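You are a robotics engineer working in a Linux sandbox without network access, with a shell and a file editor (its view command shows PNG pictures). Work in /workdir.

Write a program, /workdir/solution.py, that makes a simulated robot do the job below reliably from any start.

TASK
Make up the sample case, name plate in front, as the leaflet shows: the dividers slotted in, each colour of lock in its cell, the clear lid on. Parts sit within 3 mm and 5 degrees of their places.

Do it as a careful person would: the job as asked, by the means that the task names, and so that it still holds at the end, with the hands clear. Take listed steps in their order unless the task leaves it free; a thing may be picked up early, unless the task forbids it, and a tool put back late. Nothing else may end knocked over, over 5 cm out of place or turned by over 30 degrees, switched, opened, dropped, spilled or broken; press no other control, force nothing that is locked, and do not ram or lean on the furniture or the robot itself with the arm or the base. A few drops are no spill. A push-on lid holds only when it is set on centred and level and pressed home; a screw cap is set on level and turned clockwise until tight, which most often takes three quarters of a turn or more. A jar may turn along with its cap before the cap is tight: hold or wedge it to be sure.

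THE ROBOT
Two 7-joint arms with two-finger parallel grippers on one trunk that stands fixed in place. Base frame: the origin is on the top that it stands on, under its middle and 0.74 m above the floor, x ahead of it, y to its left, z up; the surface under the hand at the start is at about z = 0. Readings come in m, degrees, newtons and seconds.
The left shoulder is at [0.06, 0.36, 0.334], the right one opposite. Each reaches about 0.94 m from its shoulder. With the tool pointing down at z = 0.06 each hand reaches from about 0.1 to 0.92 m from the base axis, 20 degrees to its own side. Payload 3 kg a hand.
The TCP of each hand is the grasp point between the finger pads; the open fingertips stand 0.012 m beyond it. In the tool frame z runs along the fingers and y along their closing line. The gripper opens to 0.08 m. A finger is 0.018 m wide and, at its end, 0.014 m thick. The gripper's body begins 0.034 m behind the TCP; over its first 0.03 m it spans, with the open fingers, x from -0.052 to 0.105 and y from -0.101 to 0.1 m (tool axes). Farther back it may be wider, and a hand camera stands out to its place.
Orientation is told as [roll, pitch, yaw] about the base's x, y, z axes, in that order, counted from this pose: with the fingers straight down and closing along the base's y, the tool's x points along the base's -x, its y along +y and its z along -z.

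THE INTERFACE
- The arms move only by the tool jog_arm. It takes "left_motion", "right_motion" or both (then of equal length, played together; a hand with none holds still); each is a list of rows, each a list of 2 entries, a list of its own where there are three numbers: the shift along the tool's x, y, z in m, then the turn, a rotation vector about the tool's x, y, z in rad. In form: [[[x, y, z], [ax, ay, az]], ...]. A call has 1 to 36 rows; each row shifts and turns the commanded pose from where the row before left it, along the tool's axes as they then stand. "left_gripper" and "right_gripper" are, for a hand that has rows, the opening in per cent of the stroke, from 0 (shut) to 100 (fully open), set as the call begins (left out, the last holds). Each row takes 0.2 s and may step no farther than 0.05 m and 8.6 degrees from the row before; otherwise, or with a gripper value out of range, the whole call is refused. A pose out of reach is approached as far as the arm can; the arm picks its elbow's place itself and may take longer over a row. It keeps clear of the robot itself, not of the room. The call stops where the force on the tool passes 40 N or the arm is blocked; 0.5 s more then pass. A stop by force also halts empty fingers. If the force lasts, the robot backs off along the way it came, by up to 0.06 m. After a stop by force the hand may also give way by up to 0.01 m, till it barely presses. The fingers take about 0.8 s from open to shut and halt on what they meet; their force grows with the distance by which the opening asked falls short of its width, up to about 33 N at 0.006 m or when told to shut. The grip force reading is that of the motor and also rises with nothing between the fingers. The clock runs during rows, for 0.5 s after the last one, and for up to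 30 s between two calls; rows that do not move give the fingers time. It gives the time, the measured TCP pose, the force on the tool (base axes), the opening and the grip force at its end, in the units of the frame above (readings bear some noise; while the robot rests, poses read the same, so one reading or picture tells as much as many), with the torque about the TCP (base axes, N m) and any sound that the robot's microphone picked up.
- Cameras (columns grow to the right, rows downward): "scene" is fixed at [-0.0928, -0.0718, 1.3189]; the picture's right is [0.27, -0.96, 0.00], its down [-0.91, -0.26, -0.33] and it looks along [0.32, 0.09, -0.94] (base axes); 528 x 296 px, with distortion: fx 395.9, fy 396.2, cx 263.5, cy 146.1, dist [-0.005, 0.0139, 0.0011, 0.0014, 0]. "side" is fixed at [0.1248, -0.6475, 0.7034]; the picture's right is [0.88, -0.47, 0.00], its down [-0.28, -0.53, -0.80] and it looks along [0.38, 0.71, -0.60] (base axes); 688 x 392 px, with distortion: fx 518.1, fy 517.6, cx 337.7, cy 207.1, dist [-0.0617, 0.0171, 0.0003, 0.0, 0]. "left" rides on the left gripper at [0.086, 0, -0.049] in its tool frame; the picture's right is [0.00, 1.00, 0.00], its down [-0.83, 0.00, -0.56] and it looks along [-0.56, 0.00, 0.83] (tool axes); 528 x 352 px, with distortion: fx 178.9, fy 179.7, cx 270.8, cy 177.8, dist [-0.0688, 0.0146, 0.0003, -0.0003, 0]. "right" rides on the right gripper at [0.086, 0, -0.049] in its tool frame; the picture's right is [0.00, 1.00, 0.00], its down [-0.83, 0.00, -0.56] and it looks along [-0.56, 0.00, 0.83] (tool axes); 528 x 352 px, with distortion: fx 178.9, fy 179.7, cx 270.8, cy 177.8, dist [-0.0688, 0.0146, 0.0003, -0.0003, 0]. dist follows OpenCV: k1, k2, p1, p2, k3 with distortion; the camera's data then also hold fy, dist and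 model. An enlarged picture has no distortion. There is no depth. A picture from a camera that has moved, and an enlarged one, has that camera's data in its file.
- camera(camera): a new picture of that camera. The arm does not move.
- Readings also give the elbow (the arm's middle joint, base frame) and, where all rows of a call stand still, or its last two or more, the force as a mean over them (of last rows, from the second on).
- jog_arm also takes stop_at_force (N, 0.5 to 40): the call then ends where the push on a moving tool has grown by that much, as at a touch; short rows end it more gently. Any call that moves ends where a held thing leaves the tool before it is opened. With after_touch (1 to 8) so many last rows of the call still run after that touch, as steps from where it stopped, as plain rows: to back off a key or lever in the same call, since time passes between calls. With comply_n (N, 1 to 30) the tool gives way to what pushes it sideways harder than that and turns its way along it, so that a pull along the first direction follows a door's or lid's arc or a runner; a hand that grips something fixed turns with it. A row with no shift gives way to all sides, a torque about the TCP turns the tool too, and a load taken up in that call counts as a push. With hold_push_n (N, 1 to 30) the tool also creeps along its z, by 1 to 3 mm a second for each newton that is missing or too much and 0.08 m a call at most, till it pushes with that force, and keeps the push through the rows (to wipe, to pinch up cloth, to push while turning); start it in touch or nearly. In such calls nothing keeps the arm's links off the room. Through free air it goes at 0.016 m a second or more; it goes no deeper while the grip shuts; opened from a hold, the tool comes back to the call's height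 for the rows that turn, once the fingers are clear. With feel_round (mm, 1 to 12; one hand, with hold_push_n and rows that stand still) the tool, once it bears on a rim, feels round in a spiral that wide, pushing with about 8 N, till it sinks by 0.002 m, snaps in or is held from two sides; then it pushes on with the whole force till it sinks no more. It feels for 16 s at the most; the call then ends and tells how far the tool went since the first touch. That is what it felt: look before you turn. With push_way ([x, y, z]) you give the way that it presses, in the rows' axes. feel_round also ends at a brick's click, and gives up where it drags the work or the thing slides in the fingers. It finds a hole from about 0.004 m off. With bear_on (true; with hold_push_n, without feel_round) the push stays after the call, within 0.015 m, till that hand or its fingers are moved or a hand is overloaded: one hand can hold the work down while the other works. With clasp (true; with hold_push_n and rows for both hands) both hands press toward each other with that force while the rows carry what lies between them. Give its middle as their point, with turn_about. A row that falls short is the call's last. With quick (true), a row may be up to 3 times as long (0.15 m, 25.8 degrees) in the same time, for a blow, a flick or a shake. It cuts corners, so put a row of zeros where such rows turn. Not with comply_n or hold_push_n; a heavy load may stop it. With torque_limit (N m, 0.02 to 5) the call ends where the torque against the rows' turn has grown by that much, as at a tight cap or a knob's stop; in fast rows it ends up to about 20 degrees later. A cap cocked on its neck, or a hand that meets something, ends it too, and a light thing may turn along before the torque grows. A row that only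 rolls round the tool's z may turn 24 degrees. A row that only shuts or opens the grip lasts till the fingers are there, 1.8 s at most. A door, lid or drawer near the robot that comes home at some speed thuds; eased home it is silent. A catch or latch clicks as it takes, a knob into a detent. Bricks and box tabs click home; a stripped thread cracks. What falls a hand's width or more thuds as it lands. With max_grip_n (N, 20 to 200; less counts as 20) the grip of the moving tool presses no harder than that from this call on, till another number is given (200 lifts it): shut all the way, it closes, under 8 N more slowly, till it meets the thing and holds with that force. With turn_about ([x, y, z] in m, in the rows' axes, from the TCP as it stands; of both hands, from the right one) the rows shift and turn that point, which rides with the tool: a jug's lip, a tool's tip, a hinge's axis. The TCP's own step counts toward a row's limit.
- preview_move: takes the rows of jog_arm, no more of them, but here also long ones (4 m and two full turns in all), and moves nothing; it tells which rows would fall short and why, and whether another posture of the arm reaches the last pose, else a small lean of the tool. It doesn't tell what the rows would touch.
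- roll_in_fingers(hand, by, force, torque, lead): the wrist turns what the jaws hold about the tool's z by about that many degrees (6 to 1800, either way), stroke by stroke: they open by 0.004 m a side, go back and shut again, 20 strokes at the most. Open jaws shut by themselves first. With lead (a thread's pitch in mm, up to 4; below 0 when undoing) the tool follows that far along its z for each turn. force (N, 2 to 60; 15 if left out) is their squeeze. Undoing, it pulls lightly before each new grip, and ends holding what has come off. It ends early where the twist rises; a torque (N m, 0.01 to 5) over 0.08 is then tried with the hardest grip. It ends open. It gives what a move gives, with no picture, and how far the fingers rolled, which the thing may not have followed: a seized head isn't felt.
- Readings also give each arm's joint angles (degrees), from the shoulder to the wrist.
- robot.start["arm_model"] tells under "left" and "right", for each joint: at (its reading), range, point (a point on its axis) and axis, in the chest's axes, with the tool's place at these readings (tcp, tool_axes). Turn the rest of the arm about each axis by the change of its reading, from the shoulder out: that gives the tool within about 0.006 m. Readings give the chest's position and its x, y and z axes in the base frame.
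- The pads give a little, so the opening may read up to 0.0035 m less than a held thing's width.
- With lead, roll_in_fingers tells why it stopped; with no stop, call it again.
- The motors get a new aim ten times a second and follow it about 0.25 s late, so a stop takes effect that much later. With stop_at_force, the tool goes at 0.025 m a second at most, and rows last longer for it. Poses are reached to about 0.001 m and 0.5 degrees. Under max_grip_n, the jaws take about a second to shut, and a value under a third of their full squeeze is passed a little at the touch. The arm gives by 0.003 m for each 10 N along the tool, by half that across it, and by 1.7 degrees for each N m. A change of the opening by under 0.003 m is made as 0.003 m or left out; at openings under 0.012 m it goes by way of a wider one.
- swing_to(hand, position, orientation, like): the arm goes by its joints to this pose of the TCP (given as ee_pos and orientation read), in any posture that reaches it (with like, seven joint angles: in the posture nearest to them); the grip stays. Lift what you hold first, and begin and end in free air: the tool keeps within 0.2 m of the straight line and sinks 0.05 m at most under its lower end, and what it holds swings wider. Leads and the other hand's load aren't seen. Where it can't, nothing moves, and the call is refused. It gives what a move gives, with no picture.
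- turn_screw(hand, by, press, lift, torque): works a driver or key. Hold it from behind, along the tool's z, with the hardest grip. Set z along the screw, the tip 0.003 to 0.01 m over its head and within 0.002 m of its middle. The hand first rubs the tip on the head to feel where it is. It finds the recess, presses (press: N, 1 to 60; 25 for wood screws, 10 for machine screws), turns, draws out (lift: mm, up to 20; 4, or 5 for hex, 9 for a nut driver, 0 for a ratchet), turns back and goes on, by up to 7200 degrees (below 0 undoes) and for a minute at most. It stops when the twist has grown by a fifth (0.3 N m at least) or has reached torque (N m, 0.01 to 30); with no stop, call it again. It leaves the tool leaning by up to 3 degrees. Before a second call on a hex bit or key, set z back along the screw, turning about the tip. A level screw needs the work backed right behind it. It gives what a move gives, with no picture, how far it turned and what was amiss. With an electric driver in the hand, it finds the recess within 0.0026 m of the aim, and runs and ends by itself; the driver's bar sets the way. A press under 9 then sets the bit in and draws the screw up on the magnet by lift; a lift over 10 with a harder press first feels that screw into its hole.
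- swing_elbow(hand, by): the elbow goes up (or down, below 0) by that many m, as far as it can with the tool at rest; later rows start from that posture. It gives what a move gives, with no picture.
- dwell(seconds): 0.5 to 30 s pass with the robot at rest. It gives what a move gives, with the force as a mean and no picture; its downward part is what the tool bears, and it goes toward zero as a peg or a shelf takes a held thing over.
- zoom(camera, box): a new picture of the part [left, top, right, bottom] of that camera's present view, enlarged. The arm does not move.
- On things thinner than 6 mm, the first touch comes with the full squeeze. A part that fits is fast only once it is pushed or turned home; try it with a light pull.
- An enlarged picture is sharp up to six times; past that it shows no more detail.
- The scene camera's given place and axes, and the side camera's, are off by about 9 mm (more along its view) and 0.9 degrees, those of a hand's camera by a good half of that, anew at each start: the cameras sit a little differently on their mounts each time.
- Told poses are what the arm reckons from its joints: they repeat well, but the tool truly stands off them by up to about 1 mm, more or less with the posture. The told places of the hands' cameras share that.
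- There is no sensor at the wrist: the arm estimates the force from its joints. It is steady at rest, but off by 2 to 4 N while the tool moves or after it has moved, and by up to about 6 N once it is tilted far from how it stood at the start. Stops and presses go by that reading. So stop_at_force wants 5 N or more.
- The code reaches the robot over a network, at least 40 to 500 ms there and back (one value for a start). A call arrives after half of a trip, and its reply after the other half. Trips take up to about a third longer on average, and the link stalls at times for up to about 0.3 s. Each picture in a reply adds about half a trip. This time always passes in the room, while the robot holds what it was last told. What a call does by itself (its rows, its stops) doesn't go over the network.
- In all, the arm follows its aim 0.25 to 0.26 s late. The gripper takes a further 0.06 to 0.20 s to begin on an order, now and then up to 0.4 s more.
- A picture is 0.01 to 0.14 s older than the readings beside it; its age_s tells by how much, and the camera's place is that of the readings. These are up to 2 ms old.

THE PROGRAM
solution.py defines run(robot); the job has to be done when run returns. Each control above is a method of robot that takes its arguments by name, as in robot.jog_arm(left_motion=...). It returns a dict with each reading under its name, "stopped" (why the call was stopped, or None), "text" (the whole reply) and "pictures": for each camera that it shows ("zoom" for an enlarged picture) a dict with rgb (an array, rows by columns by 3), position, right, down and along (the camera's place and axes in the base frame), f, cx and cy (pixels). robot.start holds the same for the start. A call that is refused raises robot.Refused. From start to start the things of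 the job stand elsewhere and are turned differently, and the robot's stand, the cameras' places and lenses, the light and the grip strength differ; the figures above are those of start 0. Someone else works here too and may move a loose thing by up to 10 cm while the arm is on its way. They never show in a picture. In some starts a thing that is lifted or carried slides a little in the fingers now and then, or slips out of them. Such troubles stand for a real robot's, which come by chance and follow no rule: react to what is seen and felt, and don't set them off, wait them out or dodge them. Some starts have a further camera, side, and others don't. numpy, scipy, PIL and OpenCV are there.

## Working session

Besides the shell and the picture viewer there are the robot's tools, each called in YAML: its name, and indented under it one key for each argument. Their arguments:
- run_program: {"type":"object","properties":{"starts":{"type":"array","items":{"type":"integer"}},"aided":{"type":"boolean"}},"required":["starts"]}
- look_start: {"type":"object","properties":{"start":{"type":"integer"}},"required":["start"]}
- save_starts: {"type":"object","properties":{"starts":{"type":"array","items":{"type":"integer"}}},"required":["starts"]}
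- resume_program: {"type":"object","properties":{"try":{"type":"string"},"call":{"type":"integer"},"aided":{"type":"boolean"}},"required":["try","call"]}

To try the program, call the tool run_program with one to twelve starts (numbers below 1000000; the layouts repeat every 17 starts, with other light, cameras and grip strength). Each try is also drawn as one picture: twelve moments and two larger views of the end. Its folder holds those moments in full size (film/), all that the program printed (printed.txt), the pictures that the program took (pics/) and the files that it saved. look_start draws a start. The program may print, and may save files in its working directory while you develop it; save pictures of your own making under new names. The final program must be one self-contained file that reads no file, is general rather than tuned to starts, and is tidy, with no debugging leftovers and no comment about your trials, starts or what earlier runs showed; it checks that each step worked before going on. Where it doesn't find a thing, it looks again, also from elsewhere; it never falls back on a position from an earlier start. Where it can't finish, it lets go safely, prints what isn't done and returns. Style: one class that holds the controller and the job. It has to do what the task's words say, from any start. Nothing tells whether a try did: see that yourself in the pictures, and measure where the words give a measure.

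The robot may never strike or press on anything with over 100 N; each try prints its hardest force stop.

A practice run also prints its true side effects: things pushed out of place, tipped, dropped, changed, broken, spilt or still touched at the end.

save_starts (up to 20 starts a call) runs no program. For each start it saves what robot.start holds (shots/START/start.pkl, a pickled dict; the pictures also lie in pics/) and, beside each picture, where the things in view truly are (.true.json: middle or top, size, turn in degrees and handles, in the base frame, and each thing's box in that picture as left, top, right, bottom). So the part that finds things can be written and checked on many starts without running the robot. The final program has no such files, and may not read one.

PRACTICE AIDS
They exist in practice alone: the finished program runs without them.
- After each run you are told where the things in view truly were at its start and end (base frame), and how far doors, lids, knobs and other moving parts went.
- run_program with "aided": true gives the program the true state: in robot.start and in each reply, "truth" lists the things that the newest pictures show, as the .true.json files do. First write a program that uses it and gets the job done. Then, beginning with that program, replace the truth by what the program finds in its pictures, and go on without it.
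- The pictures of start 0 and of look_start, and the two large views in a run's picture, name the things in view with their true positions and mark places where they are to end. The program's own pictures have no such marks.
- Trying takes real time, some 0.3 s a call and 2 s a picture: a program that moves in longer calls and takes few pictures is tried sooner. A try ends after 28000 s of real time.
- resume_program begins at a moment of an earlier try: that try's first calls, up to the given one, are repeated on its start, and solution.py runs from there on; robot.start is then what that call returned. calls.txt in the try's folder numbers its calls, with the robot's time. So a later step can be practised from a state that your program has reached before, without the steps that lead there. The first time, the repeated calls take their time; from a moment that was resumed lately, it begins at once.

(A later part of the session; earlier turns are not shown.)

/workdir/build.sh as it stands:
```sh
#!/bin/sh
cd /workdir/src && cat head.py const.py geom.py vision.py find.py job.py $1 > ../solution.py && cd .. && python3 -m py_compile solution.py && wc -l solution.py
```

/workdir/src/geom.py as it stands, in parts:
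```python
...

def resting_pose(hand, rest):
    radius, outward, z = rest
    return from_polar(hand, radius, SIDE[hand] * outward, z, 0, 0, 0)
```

```bash
cd /workdir && sed -n 1,480p src/job.py
```

```text
# ---------------------------------------------------------------- places in the case

def cell(index):
    return frame(ROW_OFFSET * (1 if index < 4 else -1), SLOT_PITCH * (1.5 - index % 4), FLOOR)


def seat(index):
    """Half the length and the pose of a divider: the long one, then the short ones."""
    if index == 0:
        return LONG, frame(0, 0, FLOOR, 90)
    return SHORT, frame(0, SLOT_PITCH * (2 - index), FLOOR)


def lock_holds():
    return [frame(-0.0035, 0, FINGERTIP + 0.0055, yaw) for yaw in (0, 180)]


def divider_hold(along):
    return frame(along, 0, STRIP_TOP - 0.002)


def divider_box(half):
    return [[(-half, -STRIP, 0), (half, STRIP, STRIP_TOP)]]


def lies(strip):
    return tilt_of(strip) > 45


def facing_like(pose, other):
    """Of the two ways round of a symmetric thing, the one nearer to the other pose."""
    return pose if pose[:3, 0] @ other[:3, 0] >= 0 else pose @ frame(yaw=180)


def patch(pose, half, z=0.0):
    return place(pose, [(x * half[0], y * half[1], z) for x in (1, -1) for y in (1, -1)])


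def gap(pose, boxes, points):
    """The least distance from boxes at that pose to the points; below 0 within them."""
    local, boxes = place(inv(pose), points)[:, None], np.asarray(boxes)
    outside = np.maximum(boxes[:, 0] - local, local - boxes[:, 1])
    return np.min(outside.max(2), initial=1.0)


class SampleCaseJob:
    """The controller of both arms, and the job. A step that fails raises RuntimeError."""

    def __init__(self, robot):
        self.robot = robot
        self.troubles = RuntimeError, ValueError, cv2.error, robot.Refused
        self.state = dict(robot.start)
        self.hand = "right"
        self.aim = {hand: self.pose(hand) for hand in SIDE}
        self.mount, self.white, self.balked = {}, {}, []
        self.load = None
        self.case = self.case_home = self.lid = self.rack = self.leaflet = None
        self.facing = frame()
        self.locks, self.taken_at = {}, {}
        self.tries = [itertools.count() for _ in RACK_SLOTS]
        self.placed = set()

    # ------------------------------------------------------------ moving

    def pose(self, hand=None):
        hand = hand or self.hand
        roll, pitch, yaw = self.state[f"{hand}_orientation"]
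        return frame(*self.state[f"{hand}_ee_pos"], yaw, pitch, roll)

    def opening(self):
        return self.state[f"{self.hand}_opening"]

    def follow(self, poses, opening=None, rest=0, **options):
        """Leads the hand through the poses; tells whether nothing stopped it."""
        hand, poses = self.hand, poses + poses[-1:] * rest
        if opening is not None:
            options[f"{hand}_gripper"] = float(opening / STROKE * 100)
        for first in range(0, len(poses), 36):
            rows = []
            for pose in poses[first:first + 36]:
                step, self.aim[hand] = inv(self.aim[hand]) @ pose, pose
                turn = Rotation.from_matrix(step[:3, :3]).as_rotvec()
                rows.append([(step[:3, 3] * TO_TOOL).tolist(), (turn * TO_TOOL).tolist()])
            self.state.update(self.robot.jog_arm(**{f"{hand}_motion": rows}, **options))
            if self.state["stopped"]:
                self.state.update(self.robot.dwell(seconds=1.0), stopped=self.state["stopped"])
                self.aim[hand] = self.pose()
                break
        if self.load and self.opening() < max(EMPTY, self.load.width - 0.005):
            self.state.update(self.robot.dwell(seconds=1.0))
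            self.load.width = 0.0
            self.load = self.load if self.opening() > EMPTY else None
            raise RuntimeError(f"it slipped {'in' if self.load else 'out of'} the fingers")
        return not self.state["stopped"]

    def move(self, target, step=0.02, **options):
        return self.follow(straight(self.aim[self.hand], target, step), **options)

    def feel(self, target, force=8.0, step=0.003):
        """Moves gently until a touch; tells how far above the target the hand ends.

        The force is only an estimate, so an early touch counts when it comes again.
        """
        height = np.inf
        for _ in range(4):
            self.move(target, step, stop_at_force=force)
            before, height = height, self.pose()[2, 3] - target[2, 3]
            if height < 0.0035 or before - height < 0.0015:
                break
        return height

    def fingers(self, opening):
        self.follow([self.aim[self.hand]], opening, rest=4)

    def cruise(self):
        return self.load.cruise if self.load else CRUISE

    def rise(self):
        aim = self.aim[self.hand]
        if aim[2, 3] < self.cruise() - 0.001:
            self.move(raised(aim, self.cruise() - aim[2, 3]), 0.008)

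    def arrive(self, target, tolerance=0.0004, slack=0.004):
        """Takes out what is left between the hand and the target after a move."""
        for _ in range(3):
            if near(self.pose(), target, tolerance, 750 * tolerance):
                return
            self.aim[self.hand] = self.pose()
            self.move(target, 0.01, rest=2)
        if not near(self.pose(), target, 0.004, 2.5):
            self.aim[self.hand] = self.pose()
        if not near(self.pose(), target, slack, 625 * slack):
            self.balked.append((self.hand, target))
            raise RuntimeError(f"the {self.hand} hand does not get there")

    def travel(self, target, opening=None, slack=0.004):
        """Up, across clear of the shoulder and the leaflets, and down to the target."""
        hand, start = self.hand, self.aim[self.hand]
        stations = []
        if norm((target - start)[:2, 3]) > 0.015 or apart(start, target)[1] > 10:
            a, b = polar(hand, start), polar(hand, target)
            a[2], b[2] = max(a[2], self.cruise()), max(b[2], self.cruise())
            count = int(max(apart(start, target)[0] / (0.025 if self.load else 0.035),
                            abs(b - a)[[1, 3, 4, 5]].sum() / 7.5)) + 2
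            line = np.linspace(start[:2, 3], target[:2, 3], count)
            course = np.linspace(a, b, count)
            upright = np.sin(np.linspace(0, np.pi, count)) * abs(b - a)[3] / 90
            course[:, 4:] *= np.maximum(1 - upright, 0)[:, None]
            for spot, (widest, _, *rest) in zip(line, course):
                radius, bearing = polar(hand, frame(*spot))[:2]
                station = from_polar(hand, max(radius, min(widest, 0.42)), bearing, *rest)
                while self.leaflet_gap(station) < 0.015:
                    station = frame(-0.004 * (station[2, 3] > 0.1), 0, 0.003) @ station
                stations.append(station)
        stations = [start] + stations + [target]
        poses = [pose for a, b in zip(stations, stations[1:])
                 for pose in straight(a, b, 0.012 if a is start or b is target else 0.045)]
        if not self.follow(poses, opening, rest=3):
            self.balked.append((hand, target))
            raise RuntimeError(f"the {hand} hand was stopped: {self.state['stopped']}")
        self.arrive(target, 0.0025, slack)

    def leaflet_gap(self, pose):
        """How far a hand at that pose, with what it holds, stays in front of the leaflets."""
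        if self.leaflet is None:
            return 1.0
        points = np.vstack([HAND_OUTLINE, self.load.outline]) if self.load else HAND_OUTLINE
        x, _, z = place(inv(self.leaflet) @ pose, points).T
        return np.min(np.minimum(LEAFLET_SLOPE * z, LEAFLET_DEPTH) - x)

    def strain(self, hand, pose):
        """Zero where the hand is at ease; grows toward its limits and the robot's own body."""
        palm, wrist = pose @ frame(z=0.1), pose @ frame(z=0.21)
        radii = polar(hand, palm)[0], polar(hand, wrist)[0]
        twist = abs(polar(hand, pose)[3] - WRIST_MIDDLE)
        points, other = place(pose, HAND_OUTLINE)[:, :2], SHOULDER * [1, -SIDE[hand]]
        excess = [0.32 - min(radii), max(radii) - 0.765, (twist - 140) / 600,
                  0.06 - points[:, 0].min(), 0.12 - wrist[0, 3],
                  0.085 - norm(points - other, axis=1).min(), 0.185 - norm(wrist[:2, 3] - other)]
        excess += [0.03 for which, where in self.balked
                   if which == hand and near(pose, where, 0.05, 18)]
        return np.maximum(excess, 0).sum()

    def choose(self, options, poses_of=lambda pose: [pose]):
        """Takes the hand, and gives the option, that suit best; earlier options win a tie."""
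        def cost(choice):
            hand, rank = choice
            strain = max(self.strain(hand, pose) for pose in poses_of(options[rank]))
            return strain + 0.004 * (hand != self.hand) + 0.002 * rank / len(options)

        hands = [self.hand] if self.load or self.hand not in self.mount else list(self.mount)
        hand, rank = min(itertools.product(hands, range(len(options))), key=cost)
        self.use(hand)
        return options[rank]

    def use(self, hand):
        if hand != self.hand:
            self.park()
            self.hand = hand
            self.swing(READY)

    def swing(self, rest):
        """Goes by the joints to a resting place, with the elbow up and a little outward."""
        hand, side = self.hand, SIDE[self.hand]
        pose = resting_pose(hand, rest)
        self.state.update(self.robot.swing_to(
            hand=hand, position=pose[:3, 3].tolist(), orientation=[0, 0, float(yaw_of(pose))],
            like=[side * (rest[1] + 25), 10, side * -25, 130, 0, 40, 0]))
        self.aim[hand] = self.pose() if self.state["stopped"] else pose
        if self.state["stopped"]:
            raise RuntimeError(f"the {hand} arm was stopped: {self.state['stopped']}")

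    def unwind(self, rest=READY):
        """Takes out the lean that the elbow gathers as the hand goes to and fro."""
        self.rise()
        self.travel(resting_pose(self.hand, rest), slack=1.0)
        self.swing(rest)

    def park(self):
        self.unwind(READY if self.pose()[2, 3] < 0.22 else PARKED)
        self.swing(PARKED)

    # ------------------------------------------------------------ holding

    def grasp(self, grip, width, corners, cruise=CRUISE):
        """Goes down to the grip and shuts on a thing of that width, with those corners."""
        above = raised(grip, self.aim[self.hand][2, 3] - grip[2, 3] - 0.006)
        self.move(above, 0.004, rest=1)
        self.arrive(above, 0.0006)
        if self.feel(grip, step=0.004) > 0.0025:
            raise RuntimeError("the fingers met something on the way down")
        self.fingers(0.0)
        if not max(EMPTY, width - 0.005) < self.opening() < width + 0.003:
            raise RuntimeError("the fingers did not get hold of it")
        self.carry(width, corners, cruise, self.pose())

    def pinch(self, grip, opening):
        """Shuts the fingers wherever they touch down on the way to the grip; gives the opening."""
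        self.travel(level(grip, max(HOVER, grip[2, 3] + 0.03)), opening)
        self.feel(grip)
        self.fingers(0.0)
        return self.opening()

    def carry(self, width, corners, cruise, origin):
        self.load = SimpleNamespace(width=width, outline=place(inv(self.pose()), corners),
                                    cruise=cruise, origin=origin)

    def release(self, play=0.006):
        width, self.load = self.load.width, None
        self.fingers(width + play)
        self.rise()

    def let_go(self):
        """Sets what is held down where it was taken, or else below, and lifts the hand."""
        origin = self.load.origin if self.load else None
        with suppress(*self.troubles):
            if origin is not None:
                self.rise()
                self.travel(raised(origin, 0.025))
                self.arrive(raised(origin, 0.014))
        with suppress(*self.troubles):
            if self.load and origin is not None:
                self.feel(raised(self.aim[self.hand], (origin - self.aim[self.hand])[2, 3]))
        with suppress(*self.troubles):
            if self.load or (self.opening() > EMPTY and self.pose()[2, 3] < HOVER - 0.003):
                self.load = None
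                self.fingers(min(STROKE, self.opening() + 0.006))
            self.rise()

    def slide(self, touch, end):
        """Leads a thing along under shut fingertips; tells whether they got down onto it."""
        self.travel(raised(touch, 0.035), 0.0)
        self.arrive(raised(touch, 0.031), 0.0005)
        down = self.feel(raised(touch, 0.002)) < 0.002
        if down and self.move(raised(touch, -PRESS), 0.0015, stop_at_force=25):
            if self.move(raised(end, -PRESS), 0.003, stop_at_force=20, rest=2):
                lag = frame(*(end - self.pose())[:2, 3])
                self.move(lag @ raised(end, -PRESS), 0.003, stop_at_force=20, rest=2)
            self.move(raised(self.pose(), -PRESS), rest=1)
        self.rise()
        return down

    def brush(self, path):
        """Leads shut fingertips gently down to the path and along it."""
        self.travel(level(path[0], max(HOVER, path[0][2, 3] + 0.015)), 0.0)
        going = self.feel(path[0]) < 0.002
        for pose in path[1:]:
            going = going and self.move(pose, 0.002, stop_at_force=16)
        self.rise()

    # ------------------------------------------------------------ looking

    def look(self, points):
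        """An enlarged picture of the points by the hand's camera, with the table's grey as 1."""
        hand, mount = self.hand, self.mount.get(self.hand, CAMERA)
        lens = self.robot.start["pictures"][hand]
        size = np.array(lens["rgb"].shape[1::-1], float)
        pixels = np.clip(project(SimpleNamespace(eye=self.pose() @ mount, f=lens["f"], centre=(
            lens["cx"], lens["cy"])), points), 0, size)
        extent = size * np.clip((np.ptp(pixels, axis=0) / size).max(), 1 / 6, 1)
        corner = np.clip((pixels.min(0) + pixels.max(0) - extent) / 2, 0, size - extent)
        box = np.r_[corner, np.minimum(corner + extent, size)].tolist()
        picture = self.robot.zoom(camera=hand, box=box)["pictures"]["zoom"]
        rgb = np.asarray(picture["rgb"], np.float32)
        rgb = rgb / self.white.setdefault(hand, table_colour(rgb))
        _, saturation, value = hsv(rgb)
        grey = (saturation < 0.1) & (value > 0.5)
        if grey.mean() > 0.08:
            rgb = rgb / np.median(rgb[grey], 0)
        pose = self.pose()
        axes = np.transpose([picture[name] for name in ("right", "down", "along")])
        pose[:3, :3] = Rotation.from_matrix(axes @ CAMERA[:3, :3].T).as_matrix()
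        return SimpleNamespace(rgb=rgb, hand=pose, eye=pose @ mount, f=picture["f"],
                               centre=np.array([picture["cx"], picture["cy"]]),
                               screens=[(pose, hand_boxes(self.opening()))])

    def look_down(self, pose, height, half, subject=None):
        """A picture straight down from above the pose, of a patch round it or the subject."""
        above = [level(pose, height) @ frame(yaw=yaw, pitch=34.25) @ frame(*-CAMERA[:3, 3])
                 for yaw in (0, 180, 90, -90)]
        self.travel(self.choose([p for p in above if self.leaflet_gap(p) > 0.015]
                                or [max(above, key=self.leaflet_gap)]), 0.0, slack=0.035)
        view = self.look(patch(level(pose) if subject is None else subject, half))
        view.area = pose[:2, 3], half[0]
        return view

    def search(self, name, find, last, height=0.26, half=(0.15, 0.2)):
        """Looks where the thing was last seen, then from elsewhere, till find gives it."""
        spots = [(frame(*spot), 0.42, (0.28, 0.36)) for spot in LOOKOUTS]
        if last is not None:
            spots.sort(key=lambda spot: apart(spot[0], last)[0])
            spots = [(last, height, half), (level(last), 0.3, (0.2, 0.26))] + spots
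        for spot, height, half in spots:
            found = find(self.look_down(spot, height, half))
            if found is not None:
                return found
        raise RuntimeError(f"the {name} is nowhere to be seen")

    def see_case(self, view):
        pose, share = find_case(view, 0 if self.hand in self.mount else 0.014)
        if share < 0.55:
            return None
        self.case = facing_like(level(pose), self.facing)
        return self.case

    def refit_case(self, view):
        """Measures the case anew near its known place; tells whether it still stands there."""
        pose, share = fit_case(view, self.case, on_table(0.008, 3), on_table(0, 0, 0.002))
        if share < 0.5:
            return False
        before, self.case = self.case, level(pose)
        return apart(before, self.case)[0] < 0.005

    def case_screens(self, dividers):
        return [(self.case, case_walls())] + [(self.case @ goal, divider_box(half))
                                              for half, goal in map(seat, dividers)]

    def inspect(self, picture):
        """A picture, by the given means, in which the case has just been measured."""
        for _ in range(4):
            view = picture()
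            if self.refit_case(view):
                return view
            self.search("case", self.see_case, self.case, 0.32, (0.22, 0.28))
        raise RuntimeError("the case cannot be measured")

    def top_view(self, spot=np.eye(4), height=0.24):
        half = np.add(CASE, 0.03)
        return self.inspect(lambda: self.look_down(self.case @ spot, height, half, self.case))

    def slanted_view(self, yaws, back, margin):
        self.travel(self.choose([self.case @ frame(yaw=yaw) @ frame(-back, 0, 0.135)
                                 for yaw in yaws]), STROKE)
        return self.look(patch(self.case, np.add(CASE, margin), 0.03))

    def calibrate(self):
        """Finds from all round the case how the hand's camera sits, and the name plate."""
        self.search("case", self.see_case, self.case, 0.32, (0.22, 0.28))
        self.case = facing_like(self.case, frame())
        if self.case_home is None:
            self.case_home = self.case
        views, poses = [], []
        for yaws, side in (([0], 1), ([0], -1), ([90, -90], 0), ([180], 1), ([180], -1)):
            stands = [self.case @ frame(yaw=yaw + turn) @ frame(-back, 0.06 * side, 0.14)
                      for turn in (0, 35, -35) for yaw in yaws for back in (0.04, 0.02, 0.0)]
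            self.travel(self.choose(stands), STROKE)
            views.append(self.look(patch(self.case, np.add(CASE, 0.035), 0.03)))
            pose, share = fit_case(views[-1], self.case, on_table(0.03, 2, 0.016),
                                   [0, 0, 0, 2, 2, 0])
            if share < 0.5:
                raise RuntimeError("the case is not where it was")
            poses.append(pose)
        mount, case, misfit = solve_mount(views, poses)
        if misfit > 2.0:
            raise RuntimeError("the views of the case do not agree")
        plates = [max(plate_seen(view, pose @ frame(yaw=yaw)) for view, pose in zip(views, poses))
                  for yaw in (0, 180)]
        self.mount[self.hand] = mount
        self.case = self.facing = case @ frame(yaw=180 * (plates[1] > max(plates[0], 0.2)))

    def calibrate_hand(self, hand):
        self.use(hand)
        self.calibrate()

    def survey(self):
        """Finds the leaflets, and notes where the parts lie."""
        views = [self.look_down(frame(*spot), 0.42, (0.3, 0.36)) for spot in LOOKOUTS[:2]]
        self.leaflet = find_leaflet(*views)
        if self.leaflet is None:
            self.leaflet = self.search("leaflet", find_leaflet, None)
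        self.see_rack(LONG, *views)
        self.see_lid(*views)
        for colour in PLAN:
            self.see_lock(colour, *views)

    def bare_table(self, view):
        """The view with the case and the leaflets left out."""
        case = [[(-CASE[0] - 0.002, -CASE[1] - 0.002, 0), (*np.add(CASE, 0.002), CASE_TOP)]]
        screens = [(self.case, case), (self.leaflet, [[(0.04, -2, 0), (2, 2, 0.03)]])]
        return SimpleNamespace(**{**vars(view), "screens": view.screens + screens})

    def see_rack(self, half, *views):
        """The rack's dividers, if one of that half length is among them."""
        found, merit = best_of(find_rack(self.bare_table(view)) for view in views)
        rack, dividers = found if merit else (None, [])
        if half not in [size for size, _ in dividers]:
            return None
        if len(dividers) < 3 and (self.rack is None or not near(rack, self.rack, 0.2)):
            return None
        self.rack = facing_like(rack, frame())
        return dividers

    def see_stray(self, index, view):
        """The pose of a divider that is neither in the rack nor in its slots, or None."""
        homes = [rack_slot(self.rack, x) for x in RACK_SLOTS]
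        homes += [self.case @ seat(before)[1] for before in range(index)]

        def astray(strip):
            at_home = not lies(strip) and any(in_line(view, strip, home) for home in homes)
            return (inv(self.leaflet) @ strip)[0, 3] < -0.03 and not at_home

        for find, least in ((lying_dividers, 0.72), (standing_dividers, 0.93)):
            strip, merit = best_of(one for one in find(view, seat(index)[0]) if astray(one[0]))
            if merit > least:
                return strip
        return None

    def see_lid(self, *views):
        pose, share = best_of(map(find_lid, views))
        if share < 0.55:
            return None
        self.lid = pose
        return pose

    def see_lock(self, colour, *views):
        pose, merit = best_of(find_lock(self.bare_table(view), colour) for view in views)
        if merit < (0.6 if colour == "black" else 0.47):
            return None
        self.locks[colour] = pose
        return views[0]

    # ------------------------------------------------------------ the case

    def case_goal(self):
        """Where the case should go to face the front with room round it; None if it does."""
        spot, yaw = self.case[:2, 3], yaw_of(self.case)
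        if norm(spot) > 0.2 and abs(yaw) < 32:
            return None
        home = self.case_home[:2, 3] * max(1.0, 0.23 / norm(self.case_home[:2, 3]))
        while norm(spot) < 0.22:
            spot = spot + 0.1 * (home - spot)
        return frame(*spot, yaw=yaw if abs(yaw) < 32 else 0)

    def set_case(self):
        """Turns and slides the case by its walls, a stretch at a time."""
        for _ in range(8):
            if self.case_goal() is None:
                return
            self.top_view()
```

```bash
cd /workdir && sed -n 481,1100p src/job.py
```

```text
            goal = self.case_goal()
            if goal is None:
                return
            path = straight(self.case, goal, 0.004)
            path = path[:int(np.ceil(len(path) / (apart(self.case, goal)[1] // 65 + 1)))]
            walls = [frame(side * (CASE[0] - 0.005), SLOT_PITCH / 2, CASE_TOP, yaw + 90)
                     for side in (1, -1) for yaw in (0, 180)]
            walls += [frame(ROW_OFFSET, side * (CASE[1] - 0.005), CASE_TOP, yaw)
                      for side in (1, -1) for yaw in (0, 180)]
            stages = path[0], path[len(path) // 2], path[-1]
            hold = self.choose(walls, lambda wall: [stage @ wall for stage in stages])
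            self.travel(raised(self.case @ hold, 0.03), 0.022)
            self.grasp(self.case @ hold, 0.010, patch(self.case, CASE))
            self.load.origin = None
            self.follow([pose @ hold for pose in path], stop_at_force=20)
            self.release(0.008)
            self.case = self.facing = level(self.pose() @ inv(hold))
        raise RuntimeError("the case does not go where it should")

    def hover_at_case(self, hover):
        """Brings the loaded hand to that pose in the case's frame, wherever the case is now."""
        for _ in range(5):
            if self.case_goal() is not None:
                raise RuntimeError("the case has been moved out of the way")
            self.travel(self.case @ hover)
            if self.refit_case(self.look(patch(self.case, np.add(CASE, 0.01), 0.03))):
                return
            for ahead, height in ((0.03, 0.13), (-0.03, 0.18), (0.08, 0.26)):
                self.travel(level(self.case @ hover, height) @ frame(ahead))
                view = self.look(patch(self.case, (0.25, 0.25)))
                view.area = self.case[:2, 3], 0.14
                if self.see_case(view) is not None:
                    break
        raise RuntimeError("the case cannot be measured")

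    # ------------------------------------------------------------ the dividers

    def take_divider(self, half, strip, hold):
        """Grips a standing divider; gives its pose in the hand."""
        self.travel(raised(strip @ hold, 0.032), 0.014)
        view = self.look(patch(strip, (half + 0.012, 0.02), STRIP_TOP))
        seen, share = fit_divider(view, half, strip, on_table(0.005, 3))
        if share < 0.45 or apart(seen, strip)[0] > 0.005:
            raise RuntimeError("the divider is not where it was")
        self.grasp(seen @ hold, 2 * STRIP, patch(seen, (half, STRIP)))
        x, _, z = (inv(self.pose()) @ seen)[:3, 3]
        return frame(x, 0, z)

    def draw_rack(self, dividers, distance):
        """Draws the rack away from the leaflets by its nearest divider."""
        half, strip = max(dividers, key=lambda divider: self.leaflet_gap(divider[1]))
        hold, pull = frame(z=STRIP_TOP - 0.003), frame(*-distance * self.leaflet[:3, 0])
        if self.leaflet_gap(strip @ hold) < 0.002:
            raise RuntimeError("the rack stands too near the leaflet")
        strip = self.choose([strip, strip @ frame(yaw=180)], lambda s: [s @ hold, pull @ s @ hold])
        self.take_divider(half, strip, hold)
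        self.load.origin = None
        self.move(pull @ self.aim[self.hand], 0.003, stop_at_force=14)
        self.release(0.009)
        self.rack = pull @ self.rack

    def fetch_divider(self, half, goal):
        """Lifts a divider from the rack; gives its pose in the hand."""
        hold = divider_hold(0.0775 - half)
        for _ in range(3):
            dividers = self.search("divider", partial(self.see_rack, half), self.rack,
                                   0.25, (0.1, 0.15))
            strip = max((pose for size, pose in dividers if size == half), key=self.leaflet_gap)
            ways = [(strip @ frame(yaw=a), goal @ frame(yaw=b)) for b in (0, 180) for a in (0, 180)]
            strip, _ = self.choose(ways, lambda w: [w[0] @ hold, self.case @ w[1] @ hold])
            room = self.leaflet_gap(strip @ hold)
            if room > 0.005:
                return self.take_divider(half, strip, hold)
            self.draw_rack(dividers, 0.011 - room)
        raise RuntimeError("the rack does not come clear of the leaflet")

    def measure_stray(self, index, strip):
        """Looks at a fallen divider from straight above; gives its pose, or None."""
        for _ in range(3):
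            spot = facing_like(level(strip) @ frame(yaw=90), frame())
            strip = self.see_stray(index, self.look_down(spot, 0.25, (0.07, 0.14)))
            if strip is None or near(level(strip), spot, 0.025):
                break
        return strip

    def find_stray(self, index):
        """Looks between the case and the rack for a divider that has fallen."""
        for spot in np.linspace(self.case[:2, 3], self.rack[:2, 3], 3):
            strip = self.see_stray(index, self.look_down(frame(*spot), 0.3, (0.18, 0.24)))
            strip = None if strip is None else self.measure_stray(index, strip)
            if strip is not None:
                return strip
        return None

    def shelve(self, half, strip, along):
        """Picks up a fallen divider and sets it across a corner of the case, its ends free."""
        width, base = (STRIP_TOP, strip @ inv(LYING)) if lies(strip) else (2 * STRIP, strip)
        shelves = [frame(RIM[0] - 0.02, side * (RIM[1] - 0.02), CASE_TOP, yaw - 45 * side)
                   for side in (1, -1) for yaw in (0, 180)]
        holds = [frame(along, 0, FINGERTIP - 0.008 * lies(strip), yaw) for yaw in (0, 180)]
        base = level(base, place(base, (along, 0, 0))[2])
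        holds = [hold for hold in holds if self.leaflet_gap(base @ hold) > 0]
        if not holds:
            raise RuntimeError("the divider has fallen too near the leaflet")
        shelf, hold = self.choose(list(itertools.product(shelves, holds)),
                                  lambda way: [base @ way[1], self.case @ way[0] @ way[1]])
        if not max(EMPTY, width - 0.005) < self.pinch(base @ hold, width + 0.011) < width + 0.001:
            raise RuntimeError("the fingers did not get hold of the fallen divider")
        self.carry(width, patch(base, (half, width / 2)), 0.12, self.pose())
        self.rise()
        self.hover_at_case(frame(z=self.cruise(), yaw=yaw_of(shelf @ hold)))
        self.travel(level(self.case @ shelf @ hold, self.cruise()))
        self.feel(level(self.case @ shelf @ hold, CASE_TOP + 0.006))
        self.release()
        return self.case @ shelf

    def hand_over(self, half, strip):
        """Turns a shelved divider upright by passing it to the other hand; gives its pose there."""
        face = level(strip @ inv(LYING), CASE_TOP)
        end = frame(0.003 - half, 0, FINGERTIP - (0.005 if half == LONG else 0.001))
        turns = [turn for turn in (frame(), frame(yaw=180))
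                 if self.leaflet_gap(face @ turn @ end) > 0.005]
        turn = self.choose(turns, lambda turn: [face @ turn @ end])
        self.travel(raised(face @ turn @ end, 0.03), 0.036)
        self.grasp(face @ turn @ end, STRIP_TOP, patch(face, (half, STRIP_TOP / 2)))
        offer = frame(*MEETING, 90 - 90 * SIDE[self.hand], roll=-45) @ turn
        self.rise()
        self.travel(offer @ frame(-HANDS_APART / 2))
        strip = facing_like(self.pose() @ inv(turn @ end) @ LYING, offer @ frame(yaw=180))
        hold = divider_hold(-end[0, 3] - HANDS_APART)
        keeper, load = self.hand, self.load
        self.hand, self.load = OTHER[keeper], None
        try:
            self.travel(strip @ hold @ frame(z=0.04), 0.04)
            self.move(strip @ hold, 0.004, rest=2)
            self.arrive(strip @ hold, 0.001)
            self.fingers(0.0)
            if self.opening() < EMPTY:
                raise RuntimeError("the other hand did not get hold of the divider")
            self.carry(2 * STRIP, patch(strip, (half, STRIP)), CRUISE, face @ hold)
            keeper, load = self.hand, self.load
        finally:
            self.hand, self.load = OTHER[keeper], None
            with suppress(*self.troubles):
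                self.fingers(0.05)
                self.move(self.aim[self.hand] @ frame(-0.02, 0, 0.14))
                self.park()
            self.hand, self.load = keeper, load
        return inv(hold)

    def retrieve_divider(self, index, along):
        """Takes up a divider that has fallen, if one has; gives its pose in the hand."""
        half, _ = seat(index)
        strip = self.find_stray(index)
        if strip is None:
            return None
        strip = self.measure_stray(index, self.shelve(half, strip, along))
        if strip is None or strip[2, 3] < CASE_TOP - 0.016:
            raise RuntimeError("the divider did not stay on the rim")
        if lies(strip):
            return self.hand_over(half, strip)
        strip, hold = level(strip, CASE_TOP), divider_hold(0.0775 - half)
        strip = self.choose([strip, strip @ frame(yaw=180)], lambda strip: [strip @ hold])
        return self.take_divider(half, strip, hold)

    def slot_divider(self, index):
        half, goal = seat(index)
        tries, held = next(self.tries[index]), None
        if tries and self.rack is not None:
            if self.divider_seated(index):
                return
            held = self.retrieve_divider(index, (0, 0.8, -0.8, 0.4, -0.4)[(tries - 1) % 5] * half)
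        self.insert_divider(half, self.fetch_divider(half, goal) if held is None else held, goal)
        if not self.divider_seated(index):
            raise RuntimeError("the divider is not down in its slots")

    def insert_divider(self, half, held, goal):
        goal = self.choose([goal, goal @ frame(yaw=180)], lambda way: [self.case @ way @ inv(held)])
        for _ in range(4):
            self.rise()
            self.hover_at_case(level(goal @ inv(held), CRUISE))
            view = self.look(patch(self.pose() @ frame(-0.05), (0.042, 0.01)))
            seen, share = fit(view, divider_outline(half), view.hand @ held,
                              [0.012, 0.001, 0, 0, 0, 0], pale(view), [0, 0, 0, 0.3, 0, 0.5])
            if share > 0.6:
                held = level(inv(view.hand) @ seen, held[2, 3])
            target = self.case @ goal @ inv(held)
            self.move(raised(target, 0.035), 0.004, rest=1)
            self.arrive(raised(target, 0.035))
            if self.feel(raised(target, -0.002), 9.0) < 0.009:
                self.release()
                return
        raise RuntimeError("the divider does not go into its slots")

    def divider_seated(self, index):
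        """Tells whether the divider sits on the floor; presses down an end that does not."""
        half, goal = seat(index)
        for _ in range(4):
            view = self.inspect(lambda: self.slanted_view((-45, 45, -135, 135), 0.03, 0.012))
            view.screens += self.case_screens(range(index))
            seen, share = fit(view, divider_outline(half), self.case @ goal,
                              [0.002, 0, 0.014, 0, 5, 0], pale(view))
            if share < 0.35 or divider_contrast(view, half, seen) < 1.8:
                return False
            heights = place(inv(self.case @ goal) @ seen, [(-half, 0, 0), (half, 0, 0)])[:, 2]
            if heights.max() < 0.003:
                return True
            top = frame((half - 0.025) * (2 * heights.argmax() - 1), 0, STRIP_TOP + FINGERTIP)
            press = self.choose([self.case @ goal @ top @ frame(yaw=yaw) for yaw in (0, 180)])
            self.travel(raised(press, 0.03), 0.0)
            height = self.feel(raised(press, -0.003), 14.0, 0.002) - 0.003
            self.rise()
            if abs(height) < 0.0015:
                return True
        return False

    # ------------------------------------------------------------ the locks

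    def room_for_grip(self, lock, things):
        """What the fingers and the hand have to spare at a lock, for both ways round."""
        return [min(gap(lock @ hold, hand_boxes(0.036), things),
                    self.leaflet_gap(lock @ hold) - 0.005) for hold in lock_holds()]

    def make_room(self, lock, top, things):
        """Slides and turns a lock on the table to where the fingers get round it."""
        free = min(gap(lock, LOCK_FOOTPRINT, things), 0.003) - 0.0005
        x, y, z = place(lock, (LOCK_MIDDLE, 0, top))
        shifts = [(0, 0)] + [frame(yaw=way)[:2, 0] * distance for way in range(0, 360, 30)
                             for distance in (0.008, 0.016, 0.026, 0.04)]
        manners = [(turn, frame(z=FINGERTIP)) for turn in range(-60, 61, 15)]
        manners += [(0, frame(-0.005, pitch=-14) @ frame(0.008, 0, FINGERTIP))]
        plans = []
        for (dx, dy), (turn, hand) in itertools.product(shifts, manners):
            touch, end = frame(x, y, z, -turn / 2) @ hand, frame(x + dx, y + dy, z, turn / 2) @ hand
            if min(self.leaflet_gap(touch), self.leaflet_gap(end)) > 0.003:
                goal = end @ inv(touch) @ lock
                shoves = any(gap(pose, LOCK_FOOTPRINT, things) < free
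                             for pose in straight(lock, goal, 0.01)[::-2])
                room = min(max(self.room_for_grip(goal, things)), 0.005)
                effort = 0.03 * np.hypot(dx, dy) + 2e-5 * abs(turn) + 2e-4 * tilt_of(hand)
                plans.append((room - effort - 0.01 * shoves, touch, end))
        if not plans:
            raise RuntimeError("there is no room to take hold of the lock")
        _, touch, end = max(plans, key=lambda plan: plan[0])
        self.choose([touch], lambda _: [touch, end])
        return end @ inv(touch) @ lock if self.slide(touch, end) else lock

    def topple(self, lock, things):
        """Tips over a lock that stands on its side, toward where there is more room."""
        def room(side):
            return gap(lock @ frame(0, side * 0.023), LOCK_FOOTPRINT, things)

        arc = ((-0.014, 0.013), (0.001, LOCK_SIDE_TOP), (0.018, LOCK_SIDE_TOP))
        paths = [[lock @ frame(LOCK_MIDDLE, side * (y - lead), z + FINGERTIP, yaw) for y, z in arc]
                 for side in sorted((1, -1), key=room, reverse=True)
                 for yaw, lead in ((90, 0.009), (-90, 0.009), (0, 0.014), (180, 0.014))]
        paths = [path for path in paths if min(map(self.leaflet_gap, path)) > 0.002]
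        if not paths:
            raise RuntimeError("the lock stands too near the leaflet")
        self.brush(self.choose(paths, lambda path: path))

    def free_lock(self, colour):
        """Gets the lock to lie flat with room round it; gives its pose and the holds that fit."""
        for tries_left in range(5, -1, -1):
            view = self.search(f"{colour} lock", partial(self.see_lock, colour),
                               frame(*self.locks[colour][:2, 3]) if colour in self.locks else None,
                               0.22, (0.085, 0.12))
            standing = tilt_of(self.locks[colour]) > 45
            lock = self.locks[colour] @ inv(ON_SIDE if standing else frame())
            if norm((view.eye - lock)[:2, 3]) > 0.02 and tries_left:
                continue
            things = np.vstack([things_round(view, lock),
                                place(self.case, rectangle(CASE, CASE_TOP)[:, :3])])
            rooms = self.room_for_grip(lock, things)
            if max(rooms) <= 0 and tries_left:
                top = LOCK_SIDE_TOP if standing else LOCK_TOP
                self.locks[colour] = self.make_room(lock, top, things)
            elif standing:
                self.topple(lock, things)
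            else:
                return lock, [hold for hold, room in zip(lock_holds(), rooms)
                              if room >= min(0, max(rooms))]
        raise RuntimeError("the lock stands on its side")

    def fetch_lock(self, colour, goal):
        """Lifts the lock from the table; gives its pose in the hand."""
        lock, holds = self.free_lock(colour)
        hold = self.choose(holds, lambda hold: [lock @ hold, self.case @ goal @ hold])
        if self.leaflet_gap(lock @ hold) < 0:
            raise RuntimeError("the lock lies too near the leaflet")
        self.travel(level(lock @ hold, HOVER), 0.036)
        seen, share = fit(self.look(patch(lock, (0.04, 0.03), 0.01)), lock_model, lock,
                          on_table(0.004, 5))
        if share < 0.42 or apart(seen, lock)[0] > 0.004:
            raise RuntimeError("the lock is not where it was")
        self.grasp(seen @ hold, 2 * LOCK_HALF_WIDTH.max(), patch(seen, (0.024, 0.014)))
        self.taken_at[colour] = self.pose()
        x, _, z = (inv(self.pose()) @ seen)[:3, 3]
        self.rise()
        return frame(x, 0, z, yaw_of(hold))

    def fish_out(self, colour):
        """Takes a lock that has fallen into the case back out; tells whether it is out."""
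        spot = frame()
        for _ in range(2):
            middle = colour_patch(self.top_view(spot), self.case, RIM, colour)
            if middle is None:
                return True
            spot = frame(*middle[:2], LEDGE + FINGERTIP)
        grip = self.choose([self.case @ spot @ frame(yaw=yaw) for yaw in (0, 180)],
                           lambda grip: [grip, self.taken_at[colour]])
        for opening in (0.042, 0.026):
            if self.pinch(grip, opening) > 0.006:
                origin = level(self.taken_at[colour], self.pose()[2, 3] - FLOOR)
                self.carry(0.0, patch(level(grip), (0.02, 0.014)), 0.105, origin)
                self.let_go()
                self.brush([level(origin, 0.045) @ frame(x) for x in (0.03, -0.02)])
                return True
            self.rise()
        return False

    def lay_lock(self, index):
        colour, goal = PLAN[index], cell(index) @ frame(-0.0006)
        if colour not in self.placed and (colour not in self.taken_at or self.fish_out(colour)):
            self.insert_lock(index, self.fetch_lock(colour, goal), goal)
        self.placed.add(colour)
        self.centre_lock(index)

    def insert_lock(self, index, held, goal):
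        """Lowers the lock into its cell as far as the fingers go, and lets go of it."""
        self.hover_at_case(level(goal @ inv(held), CRUISE))
        view = self.look(patch(self.pose() @ held, (0.04, 0.03), 0.01))
        seen, share = fit(view, lock_model, view.hand @ held, [0.009, 0, 0, 0, 0, 0],
                          loose=[0, 0.001, 0.002, 0, 4, 0])
        if share > 0.6:
            held[0, 3] = (inv(view.hand) @ seen)[0, 3]
        rest = LEDGE if index % 4 in (1, 2) else CASE_TOP + 0.001
        target = self.case @ level(goal @ inv(held), rest + FINGERTIP + 0.0005)
        self.move(raised(target, 0.006), 0.005, rest=1)
        self.arrive(raised(target, 0.006))
        self.feel(target, step=0.002)
        self.release(0.004)

    def centre_lock(self, index):
        """Nudges the lock until it lies flat and straight in the middle of its cell."""
        felt_flat = False
        for count in range(10):
            self.top_view(cell(index), 0.21)
            goal = self.case @ cell(index)
            view = self.look(patch(goal, (0.04, 0.03), LOCK_TOP))
            middle = colour_patch(view, goal, (0.036, 0.026), PLAN[index])
            if middle is None:
                break
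            view.screens += self.case_screens(range(4))
            lock, share = fit_lock_in_cell(view, goal)
            flat = share > (0.45 if felt_flat else 0.72)
            if flat and near(lock, goal, *((0.0014, 2) if count < 5 else (0.002, 3.2))):
                return
            felt_flat = (flat and self.nudge(lock, goal)) or self.tip_in(index, middle)
            if count >= 2 and not felt_flat:
                break
        self.placed.discard(PLAN[index])
        raise RuntimeError(f"the {PLAN[index]} lock does not lie flat in the middle of its cell")

    def nudge(self, lock, goal):
        """Slides a lock by that slope of its back which faces away from the goal."""
        ahead, aside, _ = place(inv(goal) @ lock, (LOCK_MIDDLE, 0, 0))
        along = np.clip(LOCK_MIDDLE + 3 * (ahead - LOCK_MIDDLE), -0.007, 0.002)
        spot = frame(along, -aside / 2, LOCK_TOP + FINGERTIP)
        spot = self.choose([spot, spot @ frame(yaw=180)], lambda spot: [goal @ spot])
        return self.slide(lock @ spot, goal @ spot)

    def tip_in(self, index, middle):
        """Brushes a lock off the wall or divider that it leans on; tells whether it went down."""
        lean = middle[:2] - [2 * LOCK_MIDDLE, 0]
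        side = np.sign(lean) * (abs(lean) == abs(lean).max())
        inside_rim = abs(side) @ [0.0255, 0.0115]
        over_rim = any(abs(cell(index)[:2, 3] + side * 0.05) > (0.056, 0.079))
        high, low = (CASE_TOP + 0.001, CASE_TOP - 0.002) if over_rim else [LEDGE + 0.0015] * 2
        path = [level(self.case @ cell(index) @ frame(*side * out), z + FINGERTIP) for out, z in (
            (0.05, high), (inside_rim, high), (inside_rim - 0.002, low), (inside_rim - 0.012, low))]
        turn = self.choose([frame(), frame(yaw=180)], lambda turn: [path[0] @ turn])
        self.brush([pose @ turn for pose in path])
        press = self.case @ cell(index) @ frame(LOCK_MIDDLE, 0, LOCK_TOP + FINGERTIP) @ turn
        return self.slide(press, press)

    def check_locks(self):
        for index in range(len(PLAN)):
            self.lay_lock(index)

    # ------------------------------------------------------------ the lid

    def close_lid(self):
        lid = self.lid_on_case() if "lid" in self.placed else None
        if lid is None:
            self.check_locks()
            lid = self.search("lid", self.see_lid, self.lid)
        for _ in range(3):
            self.put_lid(lid)
            lid = self.lid_on_case()
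            if lid is None:
                raise RuntimeError("the lid is not on the case")
            if near(lid, self.case @ frame(z=LEDGE), 0.0017, 2):
                return
        raise RuntimeError("the lid does not sit in the middle")

    def lid_on_case(self):
        view = self.top_view()
        lid, share = fit_lid(view, raised(self.case, LEDGE), on_table(0.01, 4, 0.003))
        knob = plan_view(view, brass(view), lid[:2, 3], 0.007, LEDGE + KNOB_TOP, 0.001)[0].mean()
        return level(lid, LEDGE) if share + knob / 4 > 0.62 else None

    def draw_lid(self, lid):
        """Draws the lid a little toward the middle of the table, by a corner."""
        way = np.subtract(LOOKOUTS[2], lid[:2, 3])
        touch = self.choose([frame(*corner, yaw) for yaw in range(-90, 181, 45) for corner in
                             patch(lid, np.subtract(LID, 0.025), PANE_TOP + FINGERTIP)])
        self.slide(touch, frame(*0.02 * way / norm(way)) @ touch)

    def put_lid(self, lid):
        ways = [(frame(0, 0, KNOB_TOP - low, yaw, lean), frame(z=LEDGE, yaw=turn))
                for lean, low in ((0, 0.005), (20, 0.003), (33, 0.002))
                for yaw in (0, 180, 30, -30, 150, -150, 60, -60, 120, -120, 90, -90)
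                for turn in (0, 180)]
        ways = [way for way in ways if self.leaflet_gap(lid @ way[0]) > 0.005] or ways
        hold, goal = self.choose(ways, lambda way: [lid @ way[0], self.case @ way[1] @ way[0]])
        if self.strain(self.hand, lid @ hold) > 0.008:
            self.draw_lid(lid)
            raise RuntimeError("the lid's knob was out of reach")
        self.travel(raised(lid @ hold, 0.045), 0.04)
        seen, share = fit_lid(self.look(patch(lid, np.add(LID, 0.01))), lid, on_table(0.005, 2))
        if share < 0.35 or apart(seen, lid)[0] > 0.005:
            raise RuntimeError("the lid is not where it was")
        self.grasp(seen @ hold, 0.022, patch(seen, LID), LID_CRUISE)
        held = inv(hold)
        self.rise()
        self.placed.add("lid")
        for _ in range(3):
            self.hover_at_case(level(goal @ inv(held), self.cruise()))
            view = self.look(patch(self.pose() @ held, np.add(LID, 0.01)))
            seen, share = fit_held_lid(view, held)
            if share > 0.55:
                held = seen
            target = self.case @ goal @ inv(held)
            if place(target, HAND_OUTLINE)[:, 2].min() < 0.015 or self.leaflet_gap(target) < 0:
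                raise RuntimeError("the lid has tilted too far in the fingers")
            self.move(raised(target, 0.06), 0.01)
            self.move(raised(target, 0.011), 0.005, rest=1)
            self.arrive(raised(target, 0.011))
            if self.feel(raised(target, -0.003), 10.0, 0.002) < 0.006:
                self.release(0.012)
                return
            self.rise()
        raise RuntimeError("the lid does not go down onto the case")

    # ------------------------------------------------------------ the job

    def attempt(self, name, step, *arguments):
        for _ in range(10):
            try:
                if self.leaflet is not None:
                    self.unwind()
                    self.set_case()
                step(*arguments)
                return True
            except self.troubles as trouble:
                print(f"{name}: {trouble}")
                self.let_go()
        return False

    def run(self):
        steps = [(f"set up the {hand} camera", self.calibrate_hand, hand)
                 for hand in ("left", "right")]
        steps += [("look over the table", self.survey)]
        steps += [(f"slot in divider {index + 1}", self.slot_divider, index) for index in range(4)]
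        steps += [(f"lay in the {colour} lock", self.lay_lock, index)
                  for index, colour in enumerate(PLAN)]
        steps += [("put the lid on", self.close_lid)]
        while steps and self.attempt(*steps[0]):
            steps.pop(0)
        with suppress(*self.troubles):
            self.park()
        left_over = ", ".join(step[0] for step in steps)
        print(f"Not done: {left_over}." if left_over else "The case is made up.")


def run(robot):
    SampleCaseJob(robot).run()
```

```bash
cd /workdir && python3 - <<'E'
import re
p='src/geom.py'; s=open(p).read()
s=s.replace("\n\n\n\ndef resting_pose","\n\n\ndef resting_pose").rstrip("\n")+"\n\n"
open(p,'w').write(s)
E
./build.sh; python3 - <<'E'
import ast,re,collections
s=open('/workdir/solution.py').read()
t=ast.parse(s)
words=collections.Counter(re.findall(r'[A-Za-z_]\w*',s))
for n in ast.walk(t):
    if isinstance(n,(ast.FunctionDef,ast.ClassDef)) and words[n.name]<2: print('unused def',n.name)
for n in t.body:
    if isinstance(n,ast.Assign):
        for x in ast.walk(n.targets[0]):
            if isinstance(x,ast.Name) and words[x.id]<2: print('unused const',x.id)
    if isinstance(n,(ast.Import,ast.ImportFrom)):
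        for a in n.names:
            if words[a.asname or a.name]<2: print('unused import',a.name)
# unused locals
for f in ast.walk(t):
    if isinstance(f,ast.FunctionDef):
        st={x.id for x in ast.walk(f) if isinstance(x,ast.Name) and isinstance(x.ctx,ast.Store)}
        ld={x.id for x in ast.walk(f) if isinstance(x,ast.Name) and isinstance(x.ctx,ast.Load)}
        args={a.arg for a in f.args.args}
        u=(st|args)-ld-{'_','self'}
        if u: print(f.name,u)
print(re.findall(r'\n{4,}.*',s))
print([m for m in re.findall(r'(\n+)(# ---.*)',s) if len(m[0])!=3])
print(max(map(len,s.splitlines())))
E
grep -n "#" solution.py | grep -v "# ---"; grep -n "print(\|open(\|truth" solution.py; cp solution.py cand_047.py
```

```text
1691 solution.py
unused def __init__
lid_model {'eye'}
[]
[]
100
22:# The robot.
32:# The parts, as half sizes and heights.
48:# What the leaflet shows, as seen from the name plate: the back row, then the front row.
51:# The leaflets lean back behind the parts, and a wall stands behind them.
54:# How the hands work.
205:# A model gives, for an eye in the thing's frame, rows of a point and the edge's way there.
307:# How a divider lies on its face, and how a lock stands on its side.
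345:# A change of pose is a shift along and a turn about the thing's own x, y and z.
471:# A shade tells for each pixel, from 0 to 1, how much it looks like some material.
1670:                print(f"{name}: {trouble}")
1687:        print(f"Not done: {left_over}." if left_over else "The case is made up.")
```

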